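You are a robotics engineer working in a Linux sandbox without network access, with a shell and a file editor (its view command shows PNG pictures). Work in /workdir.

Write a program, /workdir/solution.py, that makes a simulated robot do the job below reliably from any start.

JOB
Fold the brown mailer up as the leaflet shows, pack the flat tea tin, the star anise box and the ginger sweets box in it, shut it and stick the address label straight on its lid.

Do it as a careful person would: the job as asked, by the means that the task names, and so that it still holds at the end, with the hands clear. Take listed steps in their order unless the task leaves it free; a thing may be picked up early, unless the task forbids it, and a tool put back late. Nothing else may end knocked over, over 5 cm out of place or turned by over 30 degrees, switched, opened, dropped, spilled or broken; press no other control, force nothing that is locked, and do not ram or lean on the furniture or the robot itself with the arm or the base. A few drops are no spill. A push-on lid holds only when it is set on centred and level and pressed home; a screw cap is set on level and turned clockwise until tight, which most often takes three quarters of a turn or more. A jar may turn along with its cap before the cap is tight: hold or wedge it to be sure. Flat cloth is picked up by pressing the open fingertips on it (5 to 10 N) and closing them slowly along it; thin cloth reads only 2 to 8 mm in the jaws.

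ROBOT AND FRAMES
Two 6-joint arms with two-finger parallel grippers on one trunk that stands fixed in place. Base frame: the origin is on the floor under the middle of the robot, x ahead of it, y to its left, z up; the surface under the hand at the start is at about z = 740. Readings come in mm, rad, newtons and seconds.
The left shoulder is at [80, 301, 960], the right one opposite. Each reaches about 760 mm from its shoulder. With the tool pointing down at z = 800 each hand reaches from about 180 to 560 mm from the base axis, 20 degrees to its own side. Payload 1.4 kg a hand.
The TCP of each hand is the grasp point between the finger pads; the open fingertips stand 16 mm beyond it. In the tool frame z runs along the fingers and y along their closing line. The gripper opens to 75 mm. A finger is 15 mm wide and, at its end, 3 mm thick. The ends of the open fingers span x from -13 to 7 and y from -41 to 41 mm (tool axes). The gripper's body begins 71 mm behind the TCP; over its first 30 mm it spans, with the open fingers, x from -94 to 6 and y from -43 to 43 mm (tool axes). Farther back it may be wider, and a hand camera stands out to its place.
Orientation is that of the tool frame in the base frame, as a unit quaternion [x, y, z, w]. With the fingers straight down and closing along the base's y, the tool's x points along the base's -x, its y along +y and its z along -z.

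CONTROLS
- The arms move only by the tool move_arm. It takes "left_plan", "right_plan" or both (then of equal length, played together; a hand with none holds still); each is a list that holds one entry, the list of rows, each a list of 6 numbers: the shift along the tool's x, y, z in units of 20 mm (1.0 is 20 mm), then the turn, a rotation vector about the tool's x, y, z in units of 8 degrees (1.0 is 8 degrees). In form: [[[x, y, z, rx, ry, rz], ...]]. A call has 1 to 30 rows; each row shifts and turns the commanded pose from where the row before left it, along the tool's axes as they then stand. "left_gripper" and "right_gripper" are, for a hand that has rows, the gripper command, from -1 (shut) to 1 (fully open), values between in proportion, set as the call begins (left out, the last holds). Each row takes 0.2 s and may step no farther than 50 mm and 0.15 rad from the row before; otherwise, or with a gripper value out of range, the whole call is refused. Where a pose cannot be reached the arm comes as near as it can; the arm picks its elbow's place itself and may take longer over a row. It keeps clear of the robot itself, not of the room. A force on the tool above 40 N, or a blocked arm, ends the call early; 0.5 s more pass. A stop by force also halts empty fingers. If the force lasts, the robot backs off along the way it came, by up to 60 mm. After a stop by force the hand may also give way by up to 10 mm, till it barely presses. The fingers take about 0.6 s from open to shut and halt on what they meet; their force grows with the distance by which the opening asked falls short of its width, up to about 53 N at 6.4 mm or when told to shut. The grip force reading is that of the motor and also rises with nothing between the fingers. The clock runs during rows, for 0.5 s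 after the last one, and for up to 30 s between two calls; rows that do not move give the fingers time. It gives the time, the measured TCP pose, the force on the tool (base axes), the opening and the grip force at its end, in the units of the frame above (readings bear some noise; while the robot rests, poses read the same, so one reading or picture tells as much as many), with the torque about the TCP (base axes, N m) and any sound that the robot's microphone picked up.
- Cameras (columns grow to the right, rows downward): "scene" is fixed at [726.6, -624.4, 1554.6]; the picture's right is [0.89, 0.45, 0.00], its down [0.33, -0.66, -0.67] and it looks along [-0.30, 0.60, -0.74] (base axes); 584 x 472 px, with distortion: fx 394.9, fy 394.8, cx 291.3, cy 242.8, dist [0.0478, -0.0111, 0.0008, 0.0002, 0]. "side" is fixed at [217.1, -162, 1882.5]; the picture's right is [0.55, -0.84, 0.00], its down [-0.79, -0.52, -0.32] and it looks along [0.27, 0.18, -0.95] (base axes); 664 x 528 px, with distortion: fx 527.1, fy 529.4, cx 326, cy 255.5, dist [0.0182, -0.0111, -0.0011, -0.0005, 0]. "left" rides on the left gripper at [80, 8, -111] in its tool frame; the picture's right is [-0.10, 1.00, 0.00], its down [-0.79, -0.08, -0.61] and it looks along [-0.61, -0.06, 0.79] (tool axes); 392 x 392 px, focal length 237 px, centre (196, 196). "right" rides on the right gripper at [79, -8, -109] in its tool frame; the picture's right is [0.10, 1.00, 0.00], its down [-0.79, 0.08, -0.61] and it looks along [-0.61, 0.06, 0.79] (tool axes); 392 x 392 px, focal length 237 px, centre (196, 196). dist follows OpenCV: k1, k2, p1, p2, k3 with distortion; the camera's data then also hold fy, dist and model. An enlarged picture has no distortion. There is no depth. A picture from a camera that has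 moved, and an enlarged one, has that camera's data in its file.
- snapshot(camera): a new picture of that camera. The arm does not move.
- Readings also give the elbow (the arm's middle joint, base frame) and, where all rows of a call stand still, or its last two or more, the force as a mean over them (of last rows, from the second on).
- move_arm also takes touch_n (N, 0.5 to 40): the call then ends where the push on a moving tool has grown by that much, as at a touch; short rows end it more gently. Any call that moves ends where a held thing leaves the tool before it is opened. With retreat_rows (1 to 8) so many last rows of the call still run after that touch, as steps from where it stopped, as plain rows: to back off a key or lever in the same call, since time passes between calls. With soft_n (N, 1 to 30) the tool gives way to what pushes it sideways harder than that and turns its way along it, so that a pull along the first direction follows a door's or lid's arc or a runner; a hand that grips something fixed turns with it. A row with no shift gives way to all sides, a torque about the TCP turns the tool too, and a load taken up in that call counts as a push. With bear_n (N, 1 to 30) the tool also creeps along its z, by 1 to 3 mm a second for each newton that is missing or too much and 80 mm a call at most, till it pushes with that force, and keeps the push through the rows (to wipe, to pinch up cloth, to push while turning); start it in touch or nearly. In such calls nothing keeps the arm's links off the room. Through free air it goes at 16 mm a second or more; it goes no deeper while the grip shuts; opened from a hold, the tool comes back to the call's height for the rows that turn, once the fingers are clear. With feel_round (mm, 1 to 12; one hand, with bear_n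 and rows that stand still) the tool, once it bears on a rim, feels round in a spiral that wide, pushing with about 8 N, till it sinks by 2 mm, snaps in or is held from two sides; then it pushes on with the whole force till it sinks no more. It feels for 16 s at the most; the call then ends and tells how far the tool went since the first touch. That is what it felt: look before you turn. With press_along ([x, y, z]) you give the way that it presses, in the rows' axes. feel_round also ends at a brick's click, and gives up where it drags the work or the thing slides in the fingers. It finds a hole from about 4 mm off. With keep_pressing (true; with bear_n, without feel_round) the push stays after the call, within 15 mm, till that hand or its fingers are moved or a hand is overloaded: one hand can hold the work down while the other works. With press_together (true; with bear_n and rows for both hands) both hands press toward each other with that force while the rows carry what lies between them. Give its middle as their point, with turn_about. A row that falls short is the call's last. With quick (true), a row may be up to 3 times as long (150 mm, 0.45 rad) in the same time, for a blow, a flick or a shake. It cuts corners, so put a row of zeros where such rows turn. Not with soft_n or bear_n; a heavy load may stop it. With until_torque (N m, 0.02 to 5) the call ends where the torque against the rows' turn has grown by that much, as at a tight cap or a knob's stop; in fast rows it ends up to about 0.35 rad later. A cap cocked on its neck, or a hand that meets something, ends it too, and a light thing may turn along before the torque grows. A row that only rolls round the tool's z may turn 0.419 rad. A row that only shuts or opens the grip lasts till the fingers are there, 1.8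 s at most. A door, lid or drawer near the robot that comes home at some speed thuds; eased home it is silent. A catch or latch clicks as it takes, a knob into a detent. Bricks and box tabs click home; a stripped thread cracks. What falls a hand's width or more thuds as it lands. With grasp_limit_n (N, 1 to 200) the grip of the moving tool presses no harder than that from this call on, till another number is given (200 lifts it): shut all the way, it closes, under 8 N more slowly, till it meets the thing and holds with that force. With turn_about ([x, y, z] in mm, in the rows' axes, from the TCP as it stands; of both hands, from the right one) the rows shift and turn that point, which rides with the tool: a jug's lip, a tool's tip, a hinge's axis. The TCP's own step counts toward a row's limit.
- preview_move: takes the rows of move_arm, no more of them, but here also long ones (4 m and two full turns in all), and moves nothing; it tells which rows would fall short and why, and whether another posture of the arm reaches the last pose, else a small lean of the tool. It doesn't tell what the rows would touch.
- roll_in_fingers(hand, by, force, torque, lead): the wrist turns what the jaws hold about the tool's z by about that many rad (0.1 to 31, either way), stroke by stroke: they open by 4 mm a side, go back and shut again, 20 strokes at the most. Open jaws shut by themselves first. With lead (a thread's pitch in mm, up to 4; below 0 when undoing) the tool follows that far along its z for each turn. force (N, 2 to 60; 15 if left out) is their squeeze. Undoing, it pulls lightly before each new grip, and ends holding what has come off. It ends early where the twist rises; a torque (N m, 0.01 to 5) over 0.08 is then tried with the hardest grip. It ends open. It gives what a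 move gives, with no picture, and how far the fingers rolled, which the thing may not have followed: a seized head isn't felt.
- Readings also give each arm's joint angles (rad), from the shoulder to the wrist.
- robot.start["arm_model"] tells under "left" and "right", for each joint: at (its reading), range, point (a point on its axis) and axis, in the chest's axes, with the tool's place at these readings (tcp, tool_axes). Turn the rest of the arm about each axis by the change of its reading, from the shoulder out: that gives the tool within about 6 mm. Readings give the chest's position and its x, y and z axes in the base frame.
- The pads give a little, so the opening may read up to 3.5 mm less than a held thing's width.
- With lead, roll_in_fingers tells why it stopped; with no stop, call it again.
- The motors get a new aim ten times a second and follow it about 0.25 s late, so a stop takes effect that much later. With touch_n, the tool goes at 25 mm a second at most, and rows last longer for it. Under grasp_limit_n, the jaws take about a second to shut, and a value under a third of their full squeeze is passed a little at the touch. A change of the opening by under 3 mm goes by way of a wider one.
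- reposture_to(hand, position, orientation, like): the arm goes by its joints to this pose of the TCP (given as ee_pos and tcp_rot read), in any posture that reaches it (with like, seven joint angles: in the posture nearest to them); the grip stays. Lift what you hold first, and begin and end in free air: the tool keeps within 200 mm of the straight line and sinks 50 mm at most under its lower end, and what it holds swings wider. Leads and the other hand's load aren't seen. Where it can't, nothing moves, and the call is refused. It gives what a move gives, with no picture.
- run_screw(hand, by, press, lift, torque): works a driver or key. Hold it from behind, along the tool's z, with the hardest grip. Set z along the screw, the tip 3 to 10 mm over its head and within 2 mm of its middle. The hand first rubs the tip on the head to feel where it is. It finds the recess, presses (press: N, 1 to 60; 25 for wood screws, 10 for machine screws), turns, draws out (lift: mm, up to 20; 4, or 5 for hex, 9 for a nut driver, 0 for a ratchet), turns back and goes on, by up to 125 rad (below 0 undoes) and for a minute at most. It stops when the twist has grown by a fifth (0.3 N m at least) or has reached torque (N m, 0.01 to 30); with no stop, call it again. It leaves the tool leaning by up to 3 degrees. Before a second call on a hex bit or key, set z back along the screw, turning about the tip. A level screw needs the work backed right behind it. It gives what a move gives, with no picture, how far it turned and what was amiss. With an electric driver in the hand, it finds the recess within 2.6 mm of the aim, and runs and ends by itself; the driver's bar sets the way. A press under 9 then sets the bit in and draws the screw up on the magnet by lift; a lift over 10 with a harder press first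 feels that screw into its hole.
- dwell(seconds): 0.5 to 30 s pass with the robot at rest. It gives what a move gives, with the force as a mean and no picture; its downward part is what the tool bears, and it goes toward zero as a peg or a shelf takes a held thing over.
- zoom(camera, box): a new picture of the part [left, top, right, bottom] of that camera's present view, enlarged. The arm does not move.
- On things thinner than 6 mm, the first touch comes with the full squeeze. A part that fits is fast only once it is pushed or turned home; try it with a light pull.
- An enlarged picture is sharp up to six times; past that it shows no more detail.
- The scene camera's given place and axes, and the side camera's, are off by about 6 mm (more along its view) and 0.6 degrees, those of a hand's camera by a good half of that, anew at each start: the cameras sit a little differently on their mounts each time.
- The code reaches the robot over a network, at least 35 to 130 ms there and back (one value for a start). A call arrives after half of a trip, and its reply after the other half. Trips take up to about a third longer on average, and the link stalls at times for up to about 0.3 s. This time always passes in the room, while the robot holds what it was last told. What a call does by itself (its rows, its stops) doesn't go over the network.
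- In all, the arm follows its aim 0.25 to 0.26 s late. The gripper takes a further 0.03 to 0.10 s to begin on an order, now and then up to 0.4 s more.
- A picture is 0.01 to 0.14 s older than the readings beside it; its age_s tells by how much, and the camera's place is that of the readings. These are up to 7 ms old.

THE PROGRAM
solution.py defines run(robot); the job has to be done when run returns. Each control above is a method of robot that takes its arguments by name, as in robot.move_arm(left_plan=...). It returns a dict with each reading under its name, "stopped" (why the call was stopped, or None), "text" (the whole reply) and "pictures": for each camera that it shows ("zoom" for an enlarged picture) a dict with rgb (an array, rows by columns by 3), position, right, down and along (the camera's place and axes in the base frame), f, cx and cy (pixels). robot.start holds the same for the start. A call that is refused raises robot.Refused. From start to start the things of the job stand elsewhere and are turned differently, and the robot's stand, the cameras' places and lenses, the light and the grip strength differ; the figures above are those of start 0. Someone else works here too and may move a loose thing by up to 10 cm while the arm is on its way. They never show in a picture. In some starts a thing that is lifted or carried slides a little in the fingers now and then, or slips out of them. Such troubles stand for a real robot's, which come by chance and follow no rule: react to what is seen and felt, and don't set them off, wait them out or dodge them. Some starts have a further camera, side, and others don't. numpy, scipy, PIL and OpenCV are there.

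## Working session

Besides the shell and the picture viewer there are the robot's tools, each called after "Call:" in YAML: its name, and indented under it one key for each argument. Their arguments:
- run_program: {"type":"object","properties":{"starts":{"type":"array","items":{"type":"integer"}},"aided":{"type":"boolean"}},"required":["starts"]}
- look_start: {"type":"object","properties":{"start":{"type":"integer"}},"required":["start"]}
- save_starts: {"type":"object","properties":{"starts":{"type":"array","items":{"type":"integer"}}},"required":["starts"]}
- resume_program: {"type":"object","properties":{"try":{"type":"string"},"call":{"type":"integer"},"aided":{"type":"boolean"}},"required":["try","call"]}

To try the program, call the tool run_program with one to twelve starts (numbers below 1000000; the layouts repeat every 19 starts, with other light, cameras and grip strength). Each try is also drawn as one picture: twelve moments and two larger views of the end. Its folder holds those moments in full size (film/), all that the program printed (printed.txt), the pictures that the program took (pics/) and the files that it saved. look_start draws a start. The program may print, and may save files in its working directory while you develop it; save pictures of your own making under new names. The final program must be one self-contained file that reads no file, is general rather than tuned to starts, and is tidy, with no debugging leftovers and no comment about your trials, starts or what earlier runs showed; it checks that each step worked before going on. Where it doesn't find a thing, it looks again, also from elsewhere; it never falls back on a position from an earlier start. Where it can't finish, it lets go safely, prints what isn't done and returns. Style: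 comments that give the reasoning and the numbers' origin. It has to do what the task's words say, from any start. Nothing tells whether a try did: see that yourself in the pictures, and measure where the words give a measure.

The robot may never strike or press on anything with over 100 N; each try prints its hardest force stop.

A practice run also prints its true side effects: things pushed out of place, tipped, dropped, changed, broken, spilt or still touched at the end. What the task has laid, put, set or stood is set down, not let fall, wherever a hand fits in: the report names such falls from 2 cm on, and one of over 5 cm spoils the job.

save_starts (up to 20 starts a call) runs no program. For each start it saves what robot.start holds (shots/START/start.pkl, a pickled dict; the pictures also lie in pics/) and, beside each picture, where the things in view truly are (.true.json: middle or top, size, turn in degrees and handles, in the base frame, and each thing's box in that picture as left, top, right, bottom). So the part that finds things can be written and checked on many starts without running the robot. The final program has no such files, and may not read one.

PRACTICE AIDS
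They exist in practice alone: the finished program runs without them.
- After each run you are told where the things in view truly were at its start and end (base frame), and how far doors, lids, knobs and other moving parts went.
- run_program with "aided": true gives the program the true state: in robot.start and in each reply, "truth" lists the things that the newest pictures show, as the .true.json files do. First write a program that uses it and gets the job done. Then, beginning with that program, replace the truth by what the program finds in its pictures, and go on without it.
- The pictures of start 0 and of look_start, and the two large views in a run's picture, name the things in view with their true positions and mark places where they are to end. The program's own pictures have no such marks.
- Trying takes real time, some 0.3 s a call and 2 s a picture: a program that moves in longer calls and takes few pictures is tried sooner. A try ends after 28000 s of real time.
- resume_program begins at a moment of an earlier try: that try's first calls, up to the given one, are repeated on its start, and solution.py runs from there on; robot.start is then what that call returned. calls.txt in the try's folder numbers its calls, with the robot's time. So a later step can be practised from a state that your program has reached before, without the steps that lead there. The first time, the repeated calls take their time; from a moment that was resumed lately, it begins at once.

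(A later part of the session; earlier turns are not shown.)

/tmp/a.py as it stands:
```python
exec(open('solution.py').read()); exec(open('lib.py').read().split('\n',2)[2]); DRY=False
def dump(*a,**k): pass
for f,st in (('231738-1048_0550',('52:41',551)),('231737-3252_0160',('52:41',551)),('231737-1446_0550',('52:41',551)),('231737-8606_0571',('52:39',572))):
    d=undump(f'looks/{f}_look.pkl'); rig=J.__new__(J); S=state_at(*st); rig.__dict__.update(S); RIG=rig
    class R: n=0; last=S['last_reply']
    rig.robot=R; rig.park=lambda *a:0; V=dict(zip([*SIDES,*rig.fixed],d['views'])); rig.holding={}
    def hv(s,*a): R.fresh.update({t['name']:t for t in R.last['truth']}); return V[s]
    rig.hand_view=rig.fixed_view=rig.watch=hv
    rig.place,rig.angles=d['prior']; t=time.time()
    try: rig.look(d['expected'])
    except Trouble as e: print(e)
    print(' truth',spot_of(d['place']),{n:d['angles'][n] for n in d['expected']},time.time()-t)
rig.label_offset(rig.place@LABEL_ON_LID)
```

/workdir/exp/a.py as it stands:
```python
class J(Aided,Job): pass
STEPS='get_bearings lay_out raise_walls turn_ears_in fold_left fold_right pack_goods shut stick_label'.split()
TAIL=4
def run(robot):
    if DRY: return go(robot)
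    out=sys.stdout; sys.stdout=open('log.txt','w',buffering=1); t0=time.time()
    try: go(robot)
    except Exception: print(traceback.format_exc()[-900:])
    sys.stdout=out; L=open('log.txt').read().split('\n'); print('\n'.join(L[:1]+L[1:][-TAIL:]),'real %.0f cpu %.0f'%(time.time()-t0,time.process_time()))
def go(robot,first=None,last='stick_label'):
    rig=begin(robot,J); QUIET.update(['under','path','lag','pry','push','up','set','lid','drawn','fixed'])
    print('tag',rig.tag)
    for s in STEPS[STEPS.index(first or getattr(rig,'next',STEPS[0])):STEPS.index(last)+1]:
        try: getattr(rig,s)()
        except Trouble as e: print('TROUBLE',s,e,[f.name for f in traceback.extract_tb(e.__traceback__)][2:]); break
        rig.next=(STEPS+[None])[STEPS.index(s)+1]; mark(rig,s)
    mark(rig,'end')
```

```bash
cd /workdir && ls && cat mk.sh final.sh && wc -l src/* && ./mk.sh exp/a.py && (time OMP_NUM_THREADS=1 timeout 550 python3 dry2.py lay_out stick_label 2) 2>&1 | tail -20
```

```text
__pycache__
ang.py
dry.py
dry2.py
ed.py
exp
final.sh
g545.pkl
hist.py
jumps.py
lib.py
looks
mk.sh
mont.py
old
ov.py
pics
runs
sheet.py
shots
solution.py
src
st.py
start0
state
state.idx
tr.py
tt.py
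v
wp.sh
wrap.py
zs.sh
#!/bin/sh
cd /workdir; cat src/[0-8]*.py exp/dev.py "$@" > solution.py && python3 -m py_compile solution.py
#!/bin/sh
cd /workdir; cat src/[0-8]*.py | grep -vE '^\s*note\(' > solution.py && python3 -m py_compile solution.py && grep -c 'note' solution.py
    21 src/00_head.py
   129 src/10_geom.py
    84 src/20_mailer.py
   114 src/30_vision.py
   117 src/35_things.py
   113 src/40_arm.py
   142 src/45_room.py
   162 src/47_track.py
   209 src/50_rig.py
   219 src/55_sight.py
   186 src/60_hands.py
   211 src/65_goods.py
   254 src/70_fold.py
   115 src/75_lid.py
   150 src/78_label.py
   133 src/80_job.py
  2359 total
    l hold the front wall cost max 1.6 at 0, mean 1.6
    l hold the front wall cost max 1.6 at 0, mean 1.6
    l hold the front wall cost max 1.6 at 0, mean 1.6
    r hold the front wall cost max 2.4 at 3, mean 2.1
    r hold the front wall cost max 2.4 at 3, mean 2.1
    r hold the front wall cost max 2.4 at 3, mean 2.1
    r hold the front wall cost max 2.4 at 3, mean 2.1
    carry 412,155,-81
    r fold the right liner cost max 2.7 at 0, mean 0.5
    l set the flat tea tin down cost max 2.6 at 0, mean 2.6
    l set the star anise box down cost max 3.3 at 0, mean 3.3
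    r hold the front wall cost max 2.2 at 1, mean 1.4
    chock 78/32/105 0.3
    cam -46,100,177
    cam -8,55,176
    377 calls 978 s cpu 56 feeder 4 hold/press/travel;

real	0m56.992s
user	0m54.742s
sys	0m2.084s
```

```bash
cd /workdir && diff -r /tmp/src_065 src | head -400; python3 - <<'E'
import ast,glob,os
def norm(d):
    s=''.join(open(f).read() for f in sorted(glob.glob(d+'/[0-8]*.py')))
    t=ast.parse(s)
    out={}
    def strip(n):
        for x in ast.walk(n):
            if isinstance(x,(ast.FunctionDef,ast.ClassDef,ast.Module)) and x.body and isinstance(x.body[0],ast.Expr) and isinstance(getattr(x.body[0],'value',None),ast.Constant):
                x.body=x.body[1:] or [ast.Pass()]
    strip(t)
    for n in t.body:
        if isinstance(n,ast.ClassDef):
            for m in n.body:
                out[n.name+'.'+getattr(m,'name',ast.unparse(m)[:30])]=ast.unparse(m)
        else: out[getattr(n,'name',ast.unparse(n)[:30])]=ast.unparse(n)
    return out
a,b=norm('/tmp/src_065'),norm('src')
import difflib
for k in sorted(set(a)|set(b)):
    if a.get(k)!=b.get(k):
        print('==',k)
        for l in difflib.unified_diff(a.get(k,'').splitlines(),b.get(k,'').splitlines(),lineterm='',n=0):
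            if not l.startswith(('---','+++','@@')): print(l[:220])
E
```

```text
diff -r /tmp/src_065/00_head.py src/00_head.py
0a1,11
> """Fold the brown mailer up, pack the three goods in it, shut it and stick the address label on its lid.
> 
> The hands truly lie some degrees off their readings, so both arms are first calibrated on pictures of the flat
> blank. From then on the program keeps a model of the mailer: its place and the angle of each crease. Each stroke
> is planned on that model, for the stance of the hand that has the most room, and the model is fitted to new
> pictures after it; a step that fell short is repeated. The folds follow the leaflet: front and back up, ears in,
> side walls rolled over them till the tabs click, goods in, wings in, flap tucked.
> 
> Units are mm, degrees and newtons unless noted. Sizes of the things are measured on enlarged pictures.
> """
> 
diff -r /tmp/src_065/10_geom.py src/10_geom.py
25a26
>     """A turn about an axis through a point."""
65a67
>     """Where a pose lies on the table: x, y and yaw."""
69a72
>     """The pose that lies the share t of the way from A to B."""
diff -r /tmp/src_065/20_mailer.py src/20_mailer.py
52a53
>     """How far a spot of the flat blank lies inside a panel's outline; below 0 outside it."""
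74a76
>     # The liners' tabs jut out of the outline here.
79a82
> # Spots that are a finger's width clear of all cuts and creases.
diff -r /tmp/src_065/35_things.py src/35_things.py
28,29c28,29
<         return np.mean([np.nan_to_num(self.test(view.tones_at(pixels - s * across), view.tones_at(pixels + s * across))).mean(1)
<                         for s in shares], 0)
---
>         passed = [self.test(view.tones_at(pixels - s * across), view.tones_at(pixels + s * across)) for s in shares]
>         return np.nan_to_num(passed).mean((0, 2))
36c36,37
<             shares = np.array([[self.match(view, spots, a, z, 2.5 * step, (0.3, 0.65, 1), 120) for a in yaws] for view in views])
---
>             shares = np.array([[self.match(view, spots, a, z, 2.5 * step, (0.3, 0.65, 1), 120) for a in yaws]
>                                for view in views])
54c55,56
<             shares[np.ix_(abs(wrap(yaws - yaws[i], self.period)) < 40, np.linalg.norm(spots - spots[j], axis=1) < 3 * self.size)] = 0
---
>             shares[np.ix_(abs(wrap(yaws - yaws[i], self.period)) < 40,
>                           np.linalg.norm(spots - spots[j], axis=1) < 3 * self.size)] = 0
65a68,69
> # In tones, the table is cool (warmth under 0), white paper is about 0.13 warm and the card about 0.55.
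> # Each test gives 0 to 1 for the tones just inside and just outside a rim.
71c75,77
<     return ramp(inner[0] - outer[0], 0.1, 0.7) * ramp(abs(inner[1] - 0.13), 0.3, 0.2) * ramp(np.hypot(outer[1], 2 * outer[2]), 0.5, 0.35)
---
>     """The white label against the dark feeder or the table."""
>     white = ramp(inner[0] - outer[0], 0.1, 0.7) * ramp(abs(inner[1] - 0.13), 0.3, 0.2)
>     return white * ramp(np.hypot(outer[1], 2 * outer[2]), 0.5, 0.35)
75c81,83
<     return ramp(inner[0] - outer[0], 0.05, 0.25) * ramp(abs(inner[1] - 0.15), 0.27, 0.17) * ramp(abs(outer[1] - inner[1]), 0.06, 0.16)
---
>     """The white label against the card or the table."""
>     white = ramp(inner[0] - outer[0], 0.05, 0.25) * ramp(abs(inner[1] - 0.15), 0.27, 0.17)
>     return white * ramp(abs(outer[1] - inner[1]), 0.06, 0.16)
78a87
>     """The cream sheet against the table."""
107c116,117
<          **{name: Look(*rectangle(w, n, pose(h * Z)), h, colour_edge(*GOOD_COLOURS[name]), 9, 180) for name, (w, n, h) in GOODS.items()}}
---
>          **{name: Look(*rectangle(w, n, pose(h * Z)), h, colour_edge(*GOOD_COLOURS[name]), 9, 180)
>             for name, (w, n, h) in GOODS.items()}}
diff -r /tmp/src_065/40_arm.py src/40_arm.py
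51a52
>         """Take this arm's readings from a reply."""
56a58
>         """How the arm's base is shifted and tilted."""
64a67
>         """The tool's true pose where it reads this one."""
diff -r /tmp/src_065/45_room.py src/45_room.py
89c89,90
<     return np.minimum((np.minimum(upper_arm, shoulder) - size).min(-1), (FURNITURE["slab"].distance(middles) - radii).min(-1) + 11)
---
>     slab = (FURNITURE["slab"].distance(middles) - radii).min(-1) + 11
>     return np.minimum((np.minimum(upper_arm, shoulder) - size).min(-1), slab)
92a94
>     """The least distance from the arm to any obstacle, for one pose or many."""
94c96,97
<     return np.min([own_clearance(arm.side, arm.joints(T)[0])] + [(o.distance(middles) - radii).min(-1) for o in obstacles.values()], 0)
---
>     distances = [(o.distance(middles) - radii).min(-1) for o in obstacles.values()]
>     return np.min([own_clearance(arm.side, arm.joints(T)[0]), *distances], 0)
129a133
>     """The room that a loose thing takes up at the pose T."""
diff -r /tmp/src_065/47_track.py src/47_track.py
21c21
<     """The points on the mailer's edges that a view should show. Some are on its outline, the others have card behind them."""
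---
>     """The points on the mailer's edges that a view should show: on its outline, or with card behind them."""
32a33
>         # Sight lines just inside and just outside each edge tell which panels hide it, and which lie behind it.
43c44,45
<         keep = inner.any(0) & ~((inner | outer) & (heights < -3) | outer & flush).any(0) & np.isfinite(view.tones_at(pixels[None])[0, 0])
---
>         hidden = ((inner | outer) & (heights < -3) | outer & flush).any(0)
>         keep = inner.any(0) & ~hidden & np.isfinite(view.tones_at(pixels[None])[0, 0])
69c71,72
<         light, warmth, tint = np.mean([self.view.tones_at(lines + s * self.across[:, None, ::-1] * (1, -1)) for s in (-2, 0, 2)], 0)
---
>         along = self.across[:, None, ::-1] * (1, -1)
>         light, warmth, tint = np.mean([self.view.tones_at(lines + s * along) for s in (-2, 0, 2)], 0)
80c83,84
<         clear = np.where(self.outline[:, None], ramp(inner - outer, 0.12, 0.3) * ramp(step, 0.01, 0.04), ramp(step, 0.03, 0.14) * (outer > 0.25))
---
>         clear = np.where(self.outline[:, None], ramp(inner - outer, 0.12, 0.3) * ramp(step, 0.01, 0.04),
>                          ramp(step, 0.03, 0.14) * (outer > 0.25))
86c90,91
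<         return offsets[best + pad] + 0.25 * (c - a) / np.maximum(2 * b - a - c, 1e-6) * (clear.max(1) > 0), clear.max(1), self.weights @ evidence
---
>         shifts = offsets[best + pad] + 0.25 * (c - a) / np.maximum(2 * b - a - c, 1e-6) * (clear.max(1) > 0)
>         return shifts, clear.max(1), self.weights @ evidence
101c106,107
<             self.rims[view] = (points[edges.outline], normals[edges.outline]) if edges.outline.sum() > 15 else (Z[None], 0 * Z[None])
---
>             shown = edges.outline
>             self.rims[view] = (points[shown], normals[shown]) if shown.sum() > 15 else (Z[None], 0 * Z[None])
105a112
>     """How well the views bear out this state of the mailer."""
111c118
<     """Fit the mailer's spot and all its angles to the edges nearby. Returns them, and the share of its outline that was found."""
---
>     """Fit the mailer's spot and angles to the edges nearby. Returns them, and the share of its outline found."""
131c138,139
<                 offs.append(np.sign(off) * np.sqrt(0.5 * edges.weights ** 2 * clear * np.log1p((4 * off / reach) ** 2)) * max(reach / 4, 1))
---
>                 loss = 0.5 * edges.weights ** 2 * clear * np.log1p((4 * off / reach) ** 2)
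>                 offs.append(np.sign(off) * np.sqrt(loss) * max(reach / 4, 1))
141c149
<     """The mailer's spot and angles from a guess at them. The angles named as unsure may be far off; if wide, the spot too."""
---
>     """The mailer's spot and angles from a guess. The angles named as unsure may be far off; if wide, the spot too."""
diff -r /tmp/src_065/50_rig.py src/50_rig.py
29a30,31
>         # For each hand that holds the mailer, how to let go; for each crease, how far it has been bent; the angles
>         # that the tabs have fixed; the hand that carries a good.
40a43
>         """All that one arm has to keep clear of, with the mailer as it is or in another state."""
63a67
>         # A call takes 30 rows, in units of 20 mm and 8 degrees.
156a161
>         """Go through free air to a pose."""
167a173
>         # This control takes an absolute pose, so after it the commanded pose is known again.
188a195
>         """Refuse a plan that would clash with something, rather than only graze it."""
diff -r /tmp/src_065/55_sight.py src/55_sight.py
18a19,20
>     """Finds the things and follows the mailer."""
> 
22c24,25
<         self.fixed = {name: View(picture) for name, picture in robot.start.get("pictures", {}).items() if name in ("scene", "side")}
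---
>         self.fixed = {name: View(picture)
>                       for name, picture in robot.start.get("pictures", {}).items() if name in ("scene", "side")}
26a30
>         """The view with both arms blotted out."""
39,40c43,45
<         size = first.size
<         half = size if middle is None else first.K[0, 0] * radius / np.linalg.norm(middle - first.camera[:3, 3]) * size / size[0]
---
>         half = size = first.size
>         if middle is not None:
>             half = first.K[0, 0] * radius / np.linalg.norm(middle - first.camera[:3, 3]) * size / size[0]
67a73
>         """Let go, and watch the mailer from the perch."""
85a92
>             # Edges against the pale wall or in shadow don't show, so a right fit finds 50 to 80 % of the outline.
97a105
>         """Set a camera's gains such that the flat blank has the same colour in all pictures."""
191c199,200
<             views += [self.watch(side, np.array([x, s * aim, TABLE_Z]), np.array([190, s * y, 1080])) for x, aim in (near, far)]
---
>             views += [self.watch(side, np.array([x, s * aim, TABLE_Z]), np.array([190, s * y, 1080]))
>                       for x, aim in (near, far)]
diff -r /tmp/src_065/60_hands.py src/60_hands.py
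48a49,50
>     """Pushes and holds the card with the fingertips. Spots on it are given by their place in the flat blank."""
> 
59c61,62
<             worst = np.maximum(worst[keep], strain(self.arms[side], poses, 0, self.obstacles(side, *state), (panel, "table")))
---
>             obstacles = self.obstacles(side, *state)
>             worst = np.maximum(worst[keep], strain(self.arms[side], poses, 0, obstacles, (panel, "table")))
64a68
>         """Hold a panel down on the table at one of these spots."""
79c83,84
<             cost[cost < 9] += strain(self.arms[side], poses[cost < 9], 0, self.obstacles(side, place, angles), (panel, "table"))
---
>             obstacles = self.obstacles(side, place, angles)
>             cost[cost < 9] += strain(self.arms[side], poses[cost < 9], 0, obstacles, (panel, "table"))
100a106
>         """The pose a little back from T from which it is approached."""
152c158,159
<             far = np.max([np.linalg.norm(PRESS_SPOTS - apply(inverse(place), ARM_BASE[side])[:2], axis=1) for place in places], 0)
---
>             far = np.max([np.linalg.norm(PRESS_SPOTS - apply(inverse(place), ARM_BASE[side])[:2], axis=1)
>                           for place in places], 0)
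161,162c168,171
<             T = self.best(side, pose(tips[::5] - (STANCES @ TIP)[:, None], STANCES[:, None]), 0, "slide the blank", [*PANELS, "table"],
<                           30 * STANCES @ unit(WRIST_TO_TCP + TIP) @ unit(Z + 0.1 * ahead), [(place, self.angles) for place in places[::5]])[0]
---
>             leaning = 30 * STANCES @ unit(WRIST_TO_TCP + TIP) @ unit(Z + 0.1 * ahead)
>             ways = pose(tips[::5] - (STANCES @ TIP)[:, None], STANCES[:, None])
>             states = [(place, self.angles) for place in places[::5]]
>             T = self.best(side, ways, 0, "slide the blank", [*PANELS, "table"], leaning, states)[0]
diff -r /tmp/src_065/65_goods.py src/65_goods.py
16c16,17
<                                           for tilt in (-30, -15, 0, 15, 27, 33, 45) for cant in (0, -5, 5) for end in (0, 180)]))
---
>                                           for tilt in (-30, -15, 0, 15, 27, 33, 45)
>                                           for cant in (0, -5, 5) for end in (0, 180)]))
27a29
>         """The cost of each grasp of a good at T, the jaws wider than it by slack."""
33c35,36
<         out_of_reach = (arm.joints(pose(50 * Z) @ T @ GRASPS)[1] < 2) | (arm.joints(farther @ GRASPS)[0][:, 2] < ELBOW_CRANK + 0.2)
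---
>         stretched = arm.joints(farther @ GRASPS)[0][:, 2] < ELBOW_CRANK + 0.2
>         out_of_reach = stretched | (arm.joints(pose(50 * Z) @ T @ GRASPS)[1] < 2)
60c63,64
<         shift = shifts[min(np.argsort(costs)[:25], key=lambda i: costs[i] + self.grasp_costs(name, lengthwise(track[-1, i]), 18).min())]
---
>         shift = shifts[min(np.argsort(costs)[:25],
>                            key=lambda i: costs[i] + self.grasp_costs(name, lengthwise(track[-1, i]), 18).min())]
101a106
>         """The pads give, so the opening reads up to 3.5 mm less than the good's width."""
144c149,150
<                 self.aim_camera("left", near[:3, 3], near[:3, 3] + 280 * Z + 0.4 * (ARM_BASE["left"] - near[:3, 3]) * (1, 1, 0))
---
>                 target = near[:3, 3]
>                 self.aim_camera("left", target, target + 280 * Z + 0.4 * (ARM_BASE["left"] - target) * (1, 1, 0))
155c161,162
<         return sum(max(22 - obstacle(name, T).distance(points).min(), 0) for name, T in self.things.items() if name not in GOODS)
---
>         return sum(max(22 - obstacle(name, T).distance(points).min(), 0)
>                    for name, T in self.things.items() if name not in GOODS)
164c171,172
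<             stops = [pose(blend(start, end, t)[:3, 3] + np.array([x, y, 0]) * (0 < t < 1), blend(start, end, t ** delay)[:3, :3])
---
>             stops = [pose(blend(start, end, t)[:3, 3] + np.array([x, y, 0]) * (0 < t < 1),
>                           blend(start, end, t ** delay)[:3, :3])
192c200,201
<         goal = min((pose((14, y, 0)) @ WORK_PLACE for y in range(-15, 50, 8)), key=lambda T: self.crowding(apply(T, BLANK_EDGE[0])))
---
>         goal = min((pose((14, y, 0)) @ WORK_PLACE for y in range(-15, 50, 8)),
>                    key=lambda T: self.crowding(apply(T, BLANK_EDGE[0])))
diff -r /tmp/src_065/70_fold.py src/70_fold.py
8a9,10
>     """Folds the tray. A crease keeps two thirds of its bend, so it is taken to 140 or 150 degrees to rest near 90."""
> 
10c12
<         """Repeat a step till this crease is seen to stand at the least angle that will do, and up to twice for the one wished."""
---
>         """Repeat a step till this crease is seen at the least angle that will do, and up to twice for the one wished."""
22a25
>         """Get a fingertip under the flat blank, at a wing of the lid."""
32c35,36
<                 way = self.best(side, ways, 0, "get under the wing", [wing, "table"], [(c[0] / 30) ** 2 + c[1] / 5 for c in choices])
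---
>                 way = self.best(side, ways, 0, "get under the wing", [wing, "table"],
>                                 [(c[0] / 30) ** 2 + c[1] / 5 for c in choices])
38a43
>         """Hold the front down and lift all the rest by a wing, which puts a first bend in the front's crease."""
45c50,51
<         self.sweep(side, [(s * x, 197) for x in (134, 128, 122, 116)], states, (1.5, 1.8), back_to=4, start=self.arms[side].goal)
---
>         self.sweep(side, [(s * x, 197) for x in (134, 128, 122, 116)], states, (1.5, 1.8), back_to=4,
>                    start=self.arms[side].goal)
57c63,64
<         self.approach(side, self.stroke(side, 3 * [(s * 62, 256)], [(flat, {**self.angles, "back": a}) for a in (12, 20, 30)])[0])
---
>         rising = [(flat, {**self.angles, "back": a}) for a in (12, 20, 30)]
>         self.approach(side, self.stroke(side, 3 * [(s * 62, 256)], rising)[0])
63a71
>         """Push the back to the angle end: by the flap for its long lever, and past upright by the back itself."""
74a83
>         """Push the front to the angle end. A full push takes it over the floor, so then a side wall is held instead."""
84a94
>         """Bend the named crease through these states, let it spring back and see where it rests."""
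85a96
>         # A short stroke is not held, and so sets like one that is 14 degrees shorter.
98c109,110
<         states = [self.bent(**{ear: a, wall: np.interp(a, (0, 35), leans)}) for a in (first, *np.linspace(first + 12, end, 11))]
---
>         states = [self.bent(**{ear: a, wall: np.interp(a, (0, 35), leans)})
>                   for a in (first, *np.linspace(first + 12, end, 11))]
106c118,119
<         grasps = [pose((SIGN[side] * x, -59.1, height)) @ turn(Y, SIGN[side] * a) @ hand((0, 0, 0), -Z, s * X) for x, a, s in choices]
---
>         grasps = [pose((SIGN[side] * x, -59.1, height)) @ turn(Y, SIGN[side] * a) @ hand((0, 0, 0), -Z, s * X)
>                   for x, a, s in choices]
129c142
<         """Pinch a panel in the best of these grips, take the creases to the angles far, and ease them back to where they rest."""
---
>         """Pinch a panel in the best of these grips, take the creases to the angles far, and ease them back to rest."""
150c163,164
<         grips = [hand((s * 108, 190, CARD / 2), toward(-90 - s * lean), flip * X) for lean in range(15, 66, 10) for flip in (1, -1)]
---
>         grips = [hand((s * 108, 190, CARD / 2), toward(-90 - s * lean), flip * X)
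>                  for lean in range(15, 66, 10) for flip in (1, -1)]
165a180
>         """Stand a side wall up once, so that it springs back no farther than the open jaws can get under it."""
186c201,202
<         ways = [[self.place @ T @ pose((s * opening / 2, y, 0)) @ turn(X, lean) @ hand((0, 0, 0), -Z, flip * Y) for T in tips]
---
>         ways = [[self.place @ T @ pose((s * opening / 2, y, 0)) @ turn(X, lean) @ hand((0, 0, 0), -Z, flip * Y)
>                  for T in tips]
188c204,205
<         way = self.best(side, ways, opening, "roll the liner over", (wall, rim, liner), [abs(c[0]) / 30 for c in choices], states)
---
>         way = self.best(side, ways, opening, "roll the liner over", (wall, rim, liner), [abs(c[0]) / 30 for c in choices],
>                         states)
196a214
>         """Roll a liner over the ears and squeeze it to its wall till both tabs click. The hand stays astride it."""
diff -r /tmp/src_065/75_lid.py src/75_lid.py
5a6,7
>     """Shuts the lid: its wings and its flap have to go inside the walls."""
> 
15c17,18
<         grips = [hand((s * x, 282, CARD / 2), toward(-90 - s * lean), flip * X) for x in (35, 50) for lean in range(25, 62, 6) for flip in (1, -1)]
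---
>         grips = [hand((s * x, 282, CARD / 2), toward(-90 - s * lean), flip * X)
>                  for x in (35, 50) for lean in range(25, 62, 6) for flip in (1, -1)]
42c45,46
<         release = [(a, 110, opening, dip + a - 90, on_lid) for a, opening, dip in ((70, 45, 58), (72, 51, 68), (74, 58, 76), (77, 68, 80))]
---
>         release = [(a, 110, opening, dip + a - 90, on_lid)
>                    for a, opening, dip in ((70, 45, 58), (72, 51, 68), (74, 58, 76), (77, 68, 80))]
48c52,53
<         ways = [[self.place @ folded(angles)["lid"] @ pose(tip) @ turn(X, -tilt) @ hand((0, 0, opening / 2), toward(-90 - s * lean), flip * X)
---
>         ways = [[self.place @ folded(angles)["lid"] @ pose(tip) @ turn(X, -tilt)
>                  @ hand((0, 0, opening / 2), toward(-90 - s * lean), flip * X)
50c55,56
<         way = self.best(side, ways, [stage[2] for stage in stages], "tuck the flap in", ("flap", "lid"), [c[0] / 40 for c in choices], states)
---
>         way = self.best(side, ways, [stage[2] for stage in stages], "tuck the flap in", ("flap", "lid"),
>                         [c[0] / 40 for c in choices], states)
98a105
>         """Let go of the lid, which should spring back to these angles."""
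104a112
>         """Press a lid home whose flap is already in the box."""
diff -r /tmp/src_065/78_label.py src/78_label.py
27a28,29
>     """The feeder stands on the right, so the right hand brings the label while the left one watches and presses."""
> 
62c64,65
<             return poses + [label @ pose((0, 22, 75)) @ T, goal @ HOVER @ label_raised(label_slope(pinch)) @ pinch, goal @ pinch]
---
>             hover = goal @ HOVER @ label_raised(label_slope(pinch))
>             return poses + [label @ pose((0, 22, 75)) @ T, hover @ pinch, goal @ pinch]
99a103
>         """Lay the label once the box is seen to lie still, press it on all over, and see that it lies straight."""
diff -r /tmp/src_065/80_job.py src/80_job.py
5a6,7
>     """The steps of the job, in their order."""
> 
67a70
>         """The left hand, still astride the finished wall, holds the box for the other one."""
92a96
>         """Tuck the flap in or, where its tip is already behind the front wall, only press the lid down."""
== Edges.__init__
-    keep = inner.any(0) & ~((inner | outer) & (heights < -3) | outer & flush).any(0) & np.isfinite(view.tones_at(pixels[None])[0, 0])
+    hidden = ((inner | outer) & (heights < -3) | outer & flush).any(0)
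+    keep = inner.any(0) & ~hidden & np.isfinite(view.tones_at(pixels[None])[0, 0])
== Edges.find
-    light, warmth, tint = np.mean([self.view.tones_at(lines + s * self.across[:, None, ::-1] * (1, -1)) for s in (-2, 0, 2)], 0)
+    along = self.across[:, None, ::-1] * (1, -1)
+    light, warmth, tint = np.mean([self.view.tones_at(lines + s * along) for s in (-2, 0, 2)], 0)
-    return (offsets[best + pad] + 0.25 * (c - a) / np.maximum(2 * b - a - c, 1e-06) * (clear.max(1) > 0), clear.max(1), self.weights @ evidence)
+    shifts = offsets[best + pad] + 0.25 * (c - a) / np.maximum(2 * b - a - c, 1e-06) * (clear.max(1) > 0)
+    return (shifts, clear.max(1), self.weights @ evidence)
== Folder.start_back
-    self.approach(side, self.stroke(side, 3 * [(s * 62, 256)], [(flat, {**self.angles, 'back': a}) for a in (12, 20, 30)])[0])
+    rising = [(flat, {**self.angles, 'back': a}) for a in (12, 20, 30)]
+    self.approach(side, self.stroke(side, 3 * [(s * 62, 256)], rising)[0])
== Hands.drag
-        T = self.best(side, pose(tips[::5] - (STANCES @ TIP)[:, None], STANCES[:, None]), 0, 'slide the blank', [*PANELS, 'table'], 30 * STANCES @ unit(WRIST_TO_TCP + TIP) @ unit(Z + 0.1 * ahead), [(place, self.angles) 
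+        leaning = 30 * STANCES @ unit(WRIST_TO_TCP + TIP) @ unit(Z + 0.1 * ahead)
+        ways = pose(tips[::5] - (STANCES @ TIP)[:, None], STANCES[:, None])
+        states = [(place, self.angles) for place in places[::5]]
+        T = self.best(side, ways, 0, 'slide the blank', [*PANELS, 'table'], leaning, states)[0]
== Hands.press_pose
-        worst = np.maximum(worst[keep], strain(self.arms[side], poses, 0, self.obstacles(side, *state), (panel, 'table')))
+        obstacles = self.obstacles(side, *state)
+        worst = np.maximum(worst[keep], strain(self.arms[side], poses, 0, obstacles, (panel, 'table')))
== Hands.stroke
-        cost[cost < 9] += strain(self.arms[side], poses[cost < 9], 0, self.obstacles(side, place, angles), (panel, 'table'))
+        obstacles = self.obstacles(side, place, angles)
+        cost[cost < 9] += strain(self.arms[side], poses[cost < 9], 0, obstacles, (panel, 'table'))
== Labeller.peel_label
-        return poses + [label @ pose((0, 22, 75)) @ T, goal @ HOVER @ label_raised(label_slope(pinch)) @ pinch, goal @ pinch]
+        hover = goal @ HOVER @ label_raised(label_slope(pinch))
+        return poses + [label @ pose((0, 22, 75)) @ T, hover @ pinch, goal @ pinch]
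== Look.match
-    return np.mean([np.nan_to_num(self.test(view.tones_at(pixels - s * across), view.tones_at(pixels + s * across))).mean(1) for s in shares], 0)
+    passed = [self.test(view.tones_at(pixels - s * across), view.tones_at(pixels + s * across)) for s in shares]
+    return np.nan_to_num(passed).mean((0, 2))
== Outline.rim
-        self.rims[view] = (points[edges.outline], normals[edges.outline]) if edges.outline.sum() > 15 else (Z[None], 0 * Z[None])
+        shown = edges.outline
+        self.rims[view] = (points[shown], normals[shown]) if shown.sum() > 15 else (Z[None], 0 * Z[None])
== Packer.find_again
-            self.aim_camera('left', near[:3, 3], near[:3, 3] + 280 * Z + 0.4 * (ARM_BASE['left'] - near[:3, 3]) * (1, 1, 0))
+            target = near[:3, 3]
+            self.aim_camera('left', target, target + 280 * Z + 0.4 * (ARM_BASE['left'] - target) * (1, 1, 0))
== Packer.grasp_costs
-    out_of_reach = (arm.joints(pose(50 * Z) @ T @ GRASPS)[1] < 2) | (arm.joints(farther @ GRASPS)[0][:, 2] < ELBOW_CRANK + 0.2)
+    stretched = arm.joints(farther @ GRASPS)[0][:, 2] < ELBOW_CRANK + 0.2
+    out_of_reach = stretched | (arm.joints(pose(50 * Z) @ T @ GRASPS)[1] < 2)
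== Scout.fixed_view
-    size = first.size
-    half = size if middle is None else first.K[0, 0] * radius / np.linalg.norm(middle - first.camera[:3, 3]) * size / size[0]
+    half = size = first.size
+    if middle is not None:
+        half = first.K[0, 0] * radius / np.linalg.norm(middle - first.camera[:3, 3]) * size / size[0]
== clearance
-    return np.min([own_clearance(arm.side, arm.joints(T)[0])] + [(o.distance(middles) - radii).min(-1) for o in obstacles.values()], 0)
+    distances = [(o.distance(middles) - radii).min(-1) for o in obstacles.values()]
+    return np.min([own_clearance(arm.side, arm.joints(T)[0]), *distances], 0)
== feeder_edge
-    return ramp(inner[0] - outer[0], 0.1, 0.7) * ramp(abs(inner[1] - 0.13), 0.3, 0.2) * ramp(np.hypot(outer[1], 2 * outer[2]), 0.5, 0.35)
+    white = ramp(inner[0] - outer[0], 0.1, 0.7) * ramp(abs(inner[1] - 0.13), 0.3, 0.2)
+    return white * ramp(np.hypot(outer[1], 2 * outer[2]), 0.5, 0.35)
== own_clearance
-    return np.minimum((np.minimum(upper_arm, shoulder) - size).min(-1), (FURNITURE['slab'].distance(middles) - radii).min(-1) + 11)
+    slab = (FURNITURE['slab'].distance(middles) - radii).min(-1) + 11
+    return np.minimum((np.minimum(upper_arm, shoulder) - size).min(-1), slab)
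== paper_edge
-    return ramp(inner[0] - outer[0], 0.05, 0.25) * ramp(abs(inner[1] - 0.15), 0.27, 0.17) * ramp(abs(outer[1] - inner[1]), 0.06, 0.16)
+    white = ramp(inner[0] - outer[0], 0.05, 0.25) * ramp(abs(inner[1] - 0.15), 0.27, 0.17)
+    return white * ramp(abs(outer[1] - inner[1]), 0.06, 0.16)
== polish
-                offs.append(np.sign(off) * np.sqrt(0.5 * edges.weights ** 2 * clear * np.log1p((4 * off / reach) ** 2)) * max(reach / 4, 1))
+                loss = 0.5 * edges.weights ** 2 * clear * np.log1p((4 * off / reach) ** 2)
+                offs.append(np.sign(off) * np.sqrt(loss) * max(reach / 4, 1))
```

```bash
cd /workdir && ./final.sh; wc solution.py; grep -nE "open\(|pickle|truth|print\(|import " solution.py; cp solution.py /tmp/solution_v1.py; cp -r src /tmp/src_v1
```

```text
2
  2325  16463 125629 solution.py
12:import itertools
14:import cv2
15:import numpy as np
16:from scipy import ndimage
17:from scipy.optimize import least_squares
18:from scipy.spatial import cKDTree
19:from scipy.spatial.transform import Rotation
2310:                print(f"The {side} hand stays where it is: {trouble}.")
2325:        print(f"Stopped, as {trouble}. Not done: {', '.join(steps)}.")
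```

Call:
run_program:
  starts: [138,139,140,141,142,143,145,146,147,148,149,150]
  aided: false

```text
start 138: the program ran to its end; ended at 1425 s after 589 calls; force stops 1, the hardest at 40 N; side effects: none; picture: runs/066_start138/film.png
truly, at the start (base frame, mm): brown mailer middle [351.0, 77.0, 741.0], turned -101.0 degrees; flat tea tin middle [356.0, 367.0, 748.0], turned 117.0 degrees; brown mailer inside top [355.0, 76.0, 743.0], turned -101.0 degrees; star anise box middle [499.0, 462.0, 748.0], turned 99.0 degrees; ginger sweets box middle [572.0, 297.0, 748.0], turned -51.0 degrees; address label middle [388.0, -320.0, 815.0], turned -79.0 degrees; brown mailer left front ear middle [283.0, 208.0, 741.0], turned to -0.0 degrees (shut 90.0, open 0.0); brown mailer right front ear middle [238.0, -20.0, 741.0], turned to -0.0 degrees (shut 90.0, open 0.0); brown mailer left inner wall middle [390.0, 276.0, 741.0], turned to 0.0 degrees (shut 90.0, open 0.0); brown mailer left wall top middle [382.0, 240.0, 741.0], turned to 0.0 degrees (shut 90.0, open 0.0); brown mailer right outer wall middle [327.0, -49.0, 741.0], turned to -0.0 degrees (shut 90.0, open 0.0); brown mailer left outer wall middle [375.0, 202.0, 741.0], turned to -0.0 degrees (shut 90.0, open 0.0); brown mailer right wall top middle [319.0, -86.0, 741.0], turned to 0.0 degrees (shut 90.0, open 0.0); brown mailer front wall middle [259.0, 94.0, 741.0], turned to 0.0 degrees (shut 90.0, open 0.0); brown mailer right inner wall middle [312.0, -123.0, 741.0], turned to 0.0 degrees (shut 90.0, open 0.0); brown mailer right back ear middle [419.0, -55.0, 741.0], turned to 0.0 degrees (shut 90.0, open 0.0)
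truly, at the end (base frame, mm): brown mailer middle [401.0, 99.0, 741.0], turned -71.0 degrees; flat tea tin middle [411.0, 66.0, 751.0], turned 108.0 degrees; ginger sweets box middle [395.0, 100.0, 768.0], turned -72.0 degrees; address label middle [412.0, 81.0, 812.0], turned -71.0 degrees; brown mailer left wall top middle [372.0, 185.0, 811.0], turned to 83.2 degrees (shut 90.0, open 0.0); brown mailer left front ear middle [341.0, 174.0, 775.0], turned to 89.5 degrees (shut 90.0, open 0.0); brown mailer left lid wing middle [375.0, 176.0, 784.0], turned to 92.1 degrees (shut 90.0, open 0.0); brown mailer left outer wall middle [371.0, 188.0, 776.0], turned to 89.6 degrees (shut 90.0, open 0.0); brown mailer left inner wall middle [373.0, 181.0, 777.0], turned to 96.2 degrees (shut 90.0, open 0.0); brown mailer right wall top middle [429.0, 14.0, 811.0], turned to 82.3 degrees (shut 90.0, open 0.0); brown mailer left back ear middle [402.0, 195.0, 774.0], turned to 89.5 degrees (shut 90.0, open 0.0); brown mailer right front ear middle [398.0, 3.0, 775.0], turned to 89.5 degrees (shut 90.0, open 0.0); brown mailer right lid wing middle [427.0, 23.0, 784.0], turned to 93.3 degrees (shut 90.0, open 0.0); brown mailer tuck flap middle [347.0, 81.0, 778.0], turned to 90.0 degrees (shut 90.0, open 0.0); brown mailer lid middle [401.0, 99.0, 810.0], turned to 89.6 degrees (shut 90.0, open 0.0); brown mailer front wall middle [344.0, 80.0, 776.0], turned to 89.1 degrees (shut 90.0, open 0.0)
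truly, parts that move: brown mailer left front ear turns from 90 (shut) to 0 (open) degrees: -0 at the start, -12 to 149.9 on the way, 89.5 at the end; brown mailer right front ear turns from 90 (shut) to 0 (open) degrees: -0 at the start, -12 to 146.6 on the way, 89.5 at the end; brown mailer left inner wall turns from 90 (shut) to 0 (open) degrees: 0 at the start, 0 to 101.1 on the way, 96.2 at the end; brown mailer left wall top turns from 90 (shut) to 0 (open) degrees: 0 at the start, 0 to 98.8 on the way, 83.2 at the end; brown mailer right outer wall turns from 90 (shut) to 0 (open) degrees: -0 at the start, -0.1 to 90.4 on the way, 89.6 at the end; brown mailer left outer wall turns from 90 (shut) to 0 (open) degrees: -0 at the start, -0 to 90.4 on the way, 89.6 at the end; brown mailer right wall top turns from 90 (shut) to 0 (open) degrees: 0 at the start, -0.2 to 98.3 on the way, 82.3 at the end; brown mailer front wall turns from 90 (shut) to 0 (open) degrees: 0 at the start, 0 to 142.1 on the way, 89.1 at the end

start 139: the program ran to its end; ended at 1485 s after 626 calls; force stops 0; side effects: none; picture: runs/066_start139/film.png
truly, at the start (base frame, mm): brown mailer middle [403.0, -96.0, 741.0], turned -89.0 degrees; flat tea tin middle [365.0, 266.0, 748.0], turned -105.0 degrees; brown mailer inside top [407.0, -96.0, 743.0], turned -89.0 degrees; star anise box middle [488.0, 184.0, 748.0], turned -97.0 degrees; ginger sweets box middle [514.0, 320.0, 748.0], turned -96.0 degrees; address label middle [457.0, -408.0, 815.0], turned -60.0 degrees; brown mailer front wall middle [310.0, -97.0, 741.0], turned to 0.0 degrees (shut 90.0, open 0.0); brown mailer left inner wall middle [401.0, 107.0, 741.0], turned to 0.0 degrees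 (shut 90.0, open 0.0); brown mailer left front ear middle [309.0, 19.0, 741.0], turned to -0.0 degrees (shut 90.0, open 0.0); brown mailer left wall top middle [401.0, 70.0, 741.0], turned to 0.0 degrees (shut 90.0, open 0.0); brown mailer right front ear middle [312.0, -213.0, 741.0], turned to -0.0 degrees (shut 90.0, open 0.0); brown mailer left outer wall middle [402.0, 32.0, 741.0], turned to -0.0 degrees (shut 90.0, open 0.0); brown mailer right outer wall middle [404.0, -224.0, 741.0], turned to -0.0 degrees (shut 90.0, open 0.0); brown mailer back wall middle [496.0, -95.0, 741.0], turned to -0.0 degrees (shut 90.0, open 0.0); brown mailer right wall top middle [404.0, -262.0, 741.0], turned to 0.0 degrees (shut 90.0, open 0.0); brown mailer left back ear middle [494.0, 21.0, 741.0], turned to 0.0 degrees (shut 90.0, open 0.0)
truly, at the end (base frame, mm): brown mailer middle [396.0, 105.0, 741.0], turned -72.0 degrees; flat tea tin middle [404.0, 75.0, 751.0], turned -72.0 degrees; brown mailer inside top [399.0, 107.0, 743.0], turned -72.0 degrees; star anise box middle [384.0, 137.0, 751.0], turned -72.0 degrees; ginger sweets box middle [395.0, 110.0, 768.0], turned -73.0 degrees; address label middle [403.0, 85.0, 810.0], turned -71.0 degrees; brown mailer left wall top middle [368.0, 191.0, 811.0], turned to 81.1 degrees (shut 90.0, open 0.0); brown mailer left front ear middle [336.0, 181.0, 776.0], turned to 89.5 degrees (shut 90.0, open 0.0); brown mailer left lid wing middle [371.0, 184.0, 782.0], turned to 89.6 degrees (shut 90.0, open 0.0); brown mailer left outer wall middle [367.0, 194.0, 776.0], turned to 89.7 degrees (shut 90.0, open 0.0); brown mailer left inner wall middle [369.0, 188.0, 778.0], turned to 98.2 degrees (shut 90.0, open 0.0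); brown mailer right wall top middle [424.0, 20.0, 811.0], turned to 80.9 degrees (shut 90.0, open 0.0); brown mailer left back ear middle [398.0, 201.0, 774.0], turned to 89.5 degrees (shut 90.0, open 0.0); brown mailer right front ear middle [392.0, 9.0, 776.0], turned to 89.5 degrees (shut 90.0, open 0.0); brown mailer lid middle [396.0, 106.0, 808.0], turned to 91.2 degrees (shut 90.0, open 0.0); brown mailer right lid wing middle [422.0, 29.0, 782.0], turned to 93.1 degrees (shut 90.0, open 0.0)
truly, parts that move: brown mailer front wall turns from 90 (shut) to 0 (open) degrees: 0 at the start, 0 to 143.6 on the way, 87.9 at the end; brown mailer left inner wall turns from 90 (shut) to 0 (open) degrees: 0 at the start, 0 to 106.6 on the way, 98.2 at the end; brown mailer left front ear turns from 90 (shut) to 0 (open) degrees: -0 at the start, -15.1 to 148.5 on the way, 89.5 at the end; brown mailer left wall top turns from 90 (shut) to 0 (open) degrees: 0 at the start, -0.2 to 98.5 on the way, 81.1 at the end; brown mailer right front ear turns from 90 (shut) to 0 (open) degrees: -0 at the start, -15.1 to 151.9 on the way, 89.5 at the end; brown mailer left outer wall turns from 90 (shut) to 0 (open) degrees: -0 at the start, -0 to 90.4 on the way, 89.7 at the end; brown mailer right outer wall turns from 90 (shut) to 0 (open) degrees: -0 at the start, -0.3 to 90.4 on the way, 89.7 at the end; brown mailer back wall turns from 90 (shut) to 0 (open) degrees: -0 at the start, -0.4 to 146.6 on the way, 91.1 at the end

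start 140: the program ran to its end; ended at 1443 s after 586 calls; force stops 0; side effects: none; picture: runs/066_start140/film.png
truly, at the start (base frame, mm): brown mailer middle [458.0, 29.0, 741.0], turned -120.0 degrees; flat tea tin middle [430.0, 321.0, 748.0], turned -175.0 degrees; brown mailer inside top [461.0, 27.0, 743.0], turned -120.0 degrees; star anise box middle [531.0, 455.0, 748.0], turned 111.0 degrees; ginger sweets box middle [657.0, 446.0, 748.0], turned -27.0 degrees; address label middle [507.0, -356.0, 815.0], turned -69.0 degrees; brown mailer left front ear middle [437.0, 176.0, 741.0], turned to -0.0 degrees (shut 90.0, open 0.0); brown mailer front wall middle [377.0, 76.0, 741.0], turned to 0.0 degrees (shut 90.0, open 0.0); brown mailer left outer wall middle [522.0, 140.0, 741.0], turned to -0.0 degrees (shut 90.0, open 0.0); brown mailer left wall top middle [541.0, 173.0, 741.0], turned to 0.0 degrees (shut 90.0, open 0.0); label feeder middle [542.0, -343.0, 777.0], turned -69.0 degrees; brown mailer left inner wall middle [560.0, 205.0, 741.0], turned to 0.0 degrees (shut 90.0, open 0.0); brown mailer right front ear middle [320.0, -25.0, 741.0], turned to -0.0 degrees (shut 90.0, open 0.0); brown mailer right inner wall middle [356.0, -146.0, 741.0], turned to 0.0 degrees (shut 90.0, open 0.0); brown mailer left back ear middle [596.0, 83.0, 741.0], turned to 0.0 degrees (shut 90.0, open 0.0); brown mailer right wall top middle [375.0, -114.0, 741.0], turned to 0.0 degrees (shut 90.0, open 0.0)
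truly, at the end (base frame, mm): brown mailer middle [407.0, 102.0, 741.0], turned -73.0 degrees; flat tea tin middle [413.0, 72.0, 751.0], turned 107.0 degrees; brown mailer inside top [411.0, 103.0, 743.0], turned -73.0 degrees; star anise box middle [396.0, 133.0, 751.0], turned 107.0 degrees; ginger sweets box middle [401.0, 106.0, 768.0], turned -73.0 degrees; address label middle [413.0, 80.0, 811.0], turned -73.0 degrees; brown mailer left wall top middle [381.0, 189.0, 811.0], turned to 81.7 degrees (shut 90.0, open 0.0); brown mailer left front ear middle [349.0, 179.0, 775.0], turned to 89.5 degrees (shut 90.0, open 0.0); brown mailer right wall top middle [432.0, 16.0, 811.0], turned to 82.2 degrees (shut 90.0, open 0.0); brown mailer left lid wing middle [384.0, 181.0, 784.0], turned to 90.1 degrees (shut 90.0, open 0.0); brown mailer left outer wall middle [380.0, 192.0, 776.0], turned to 89.7 degrees (shut 90.0, open 0.0); brown mailer left inner wall middle [382.0, 185.0, 778.0], turned to 97.6 degrees (shut 90.0, open 0.0); brown mailer right front ear middle [401.0, 6.0, 775.0], turned to 89.5 degrees (shut 90.0, open 0.0); brown mailer left back ear middle [412.0, 198.0, 774.0], turned to 89.5 degrees (shut 90.0, open 0.0); brown mailer right lid wing middle [431.0, 24.0, 784.0], turned to 90.1 degrees (shut 90.0, open 0.0); brown mailer right inner wall middle [431.0, 19.0, 777.0], turned to 97.1 degrees (shut 90.0, open 0.0)
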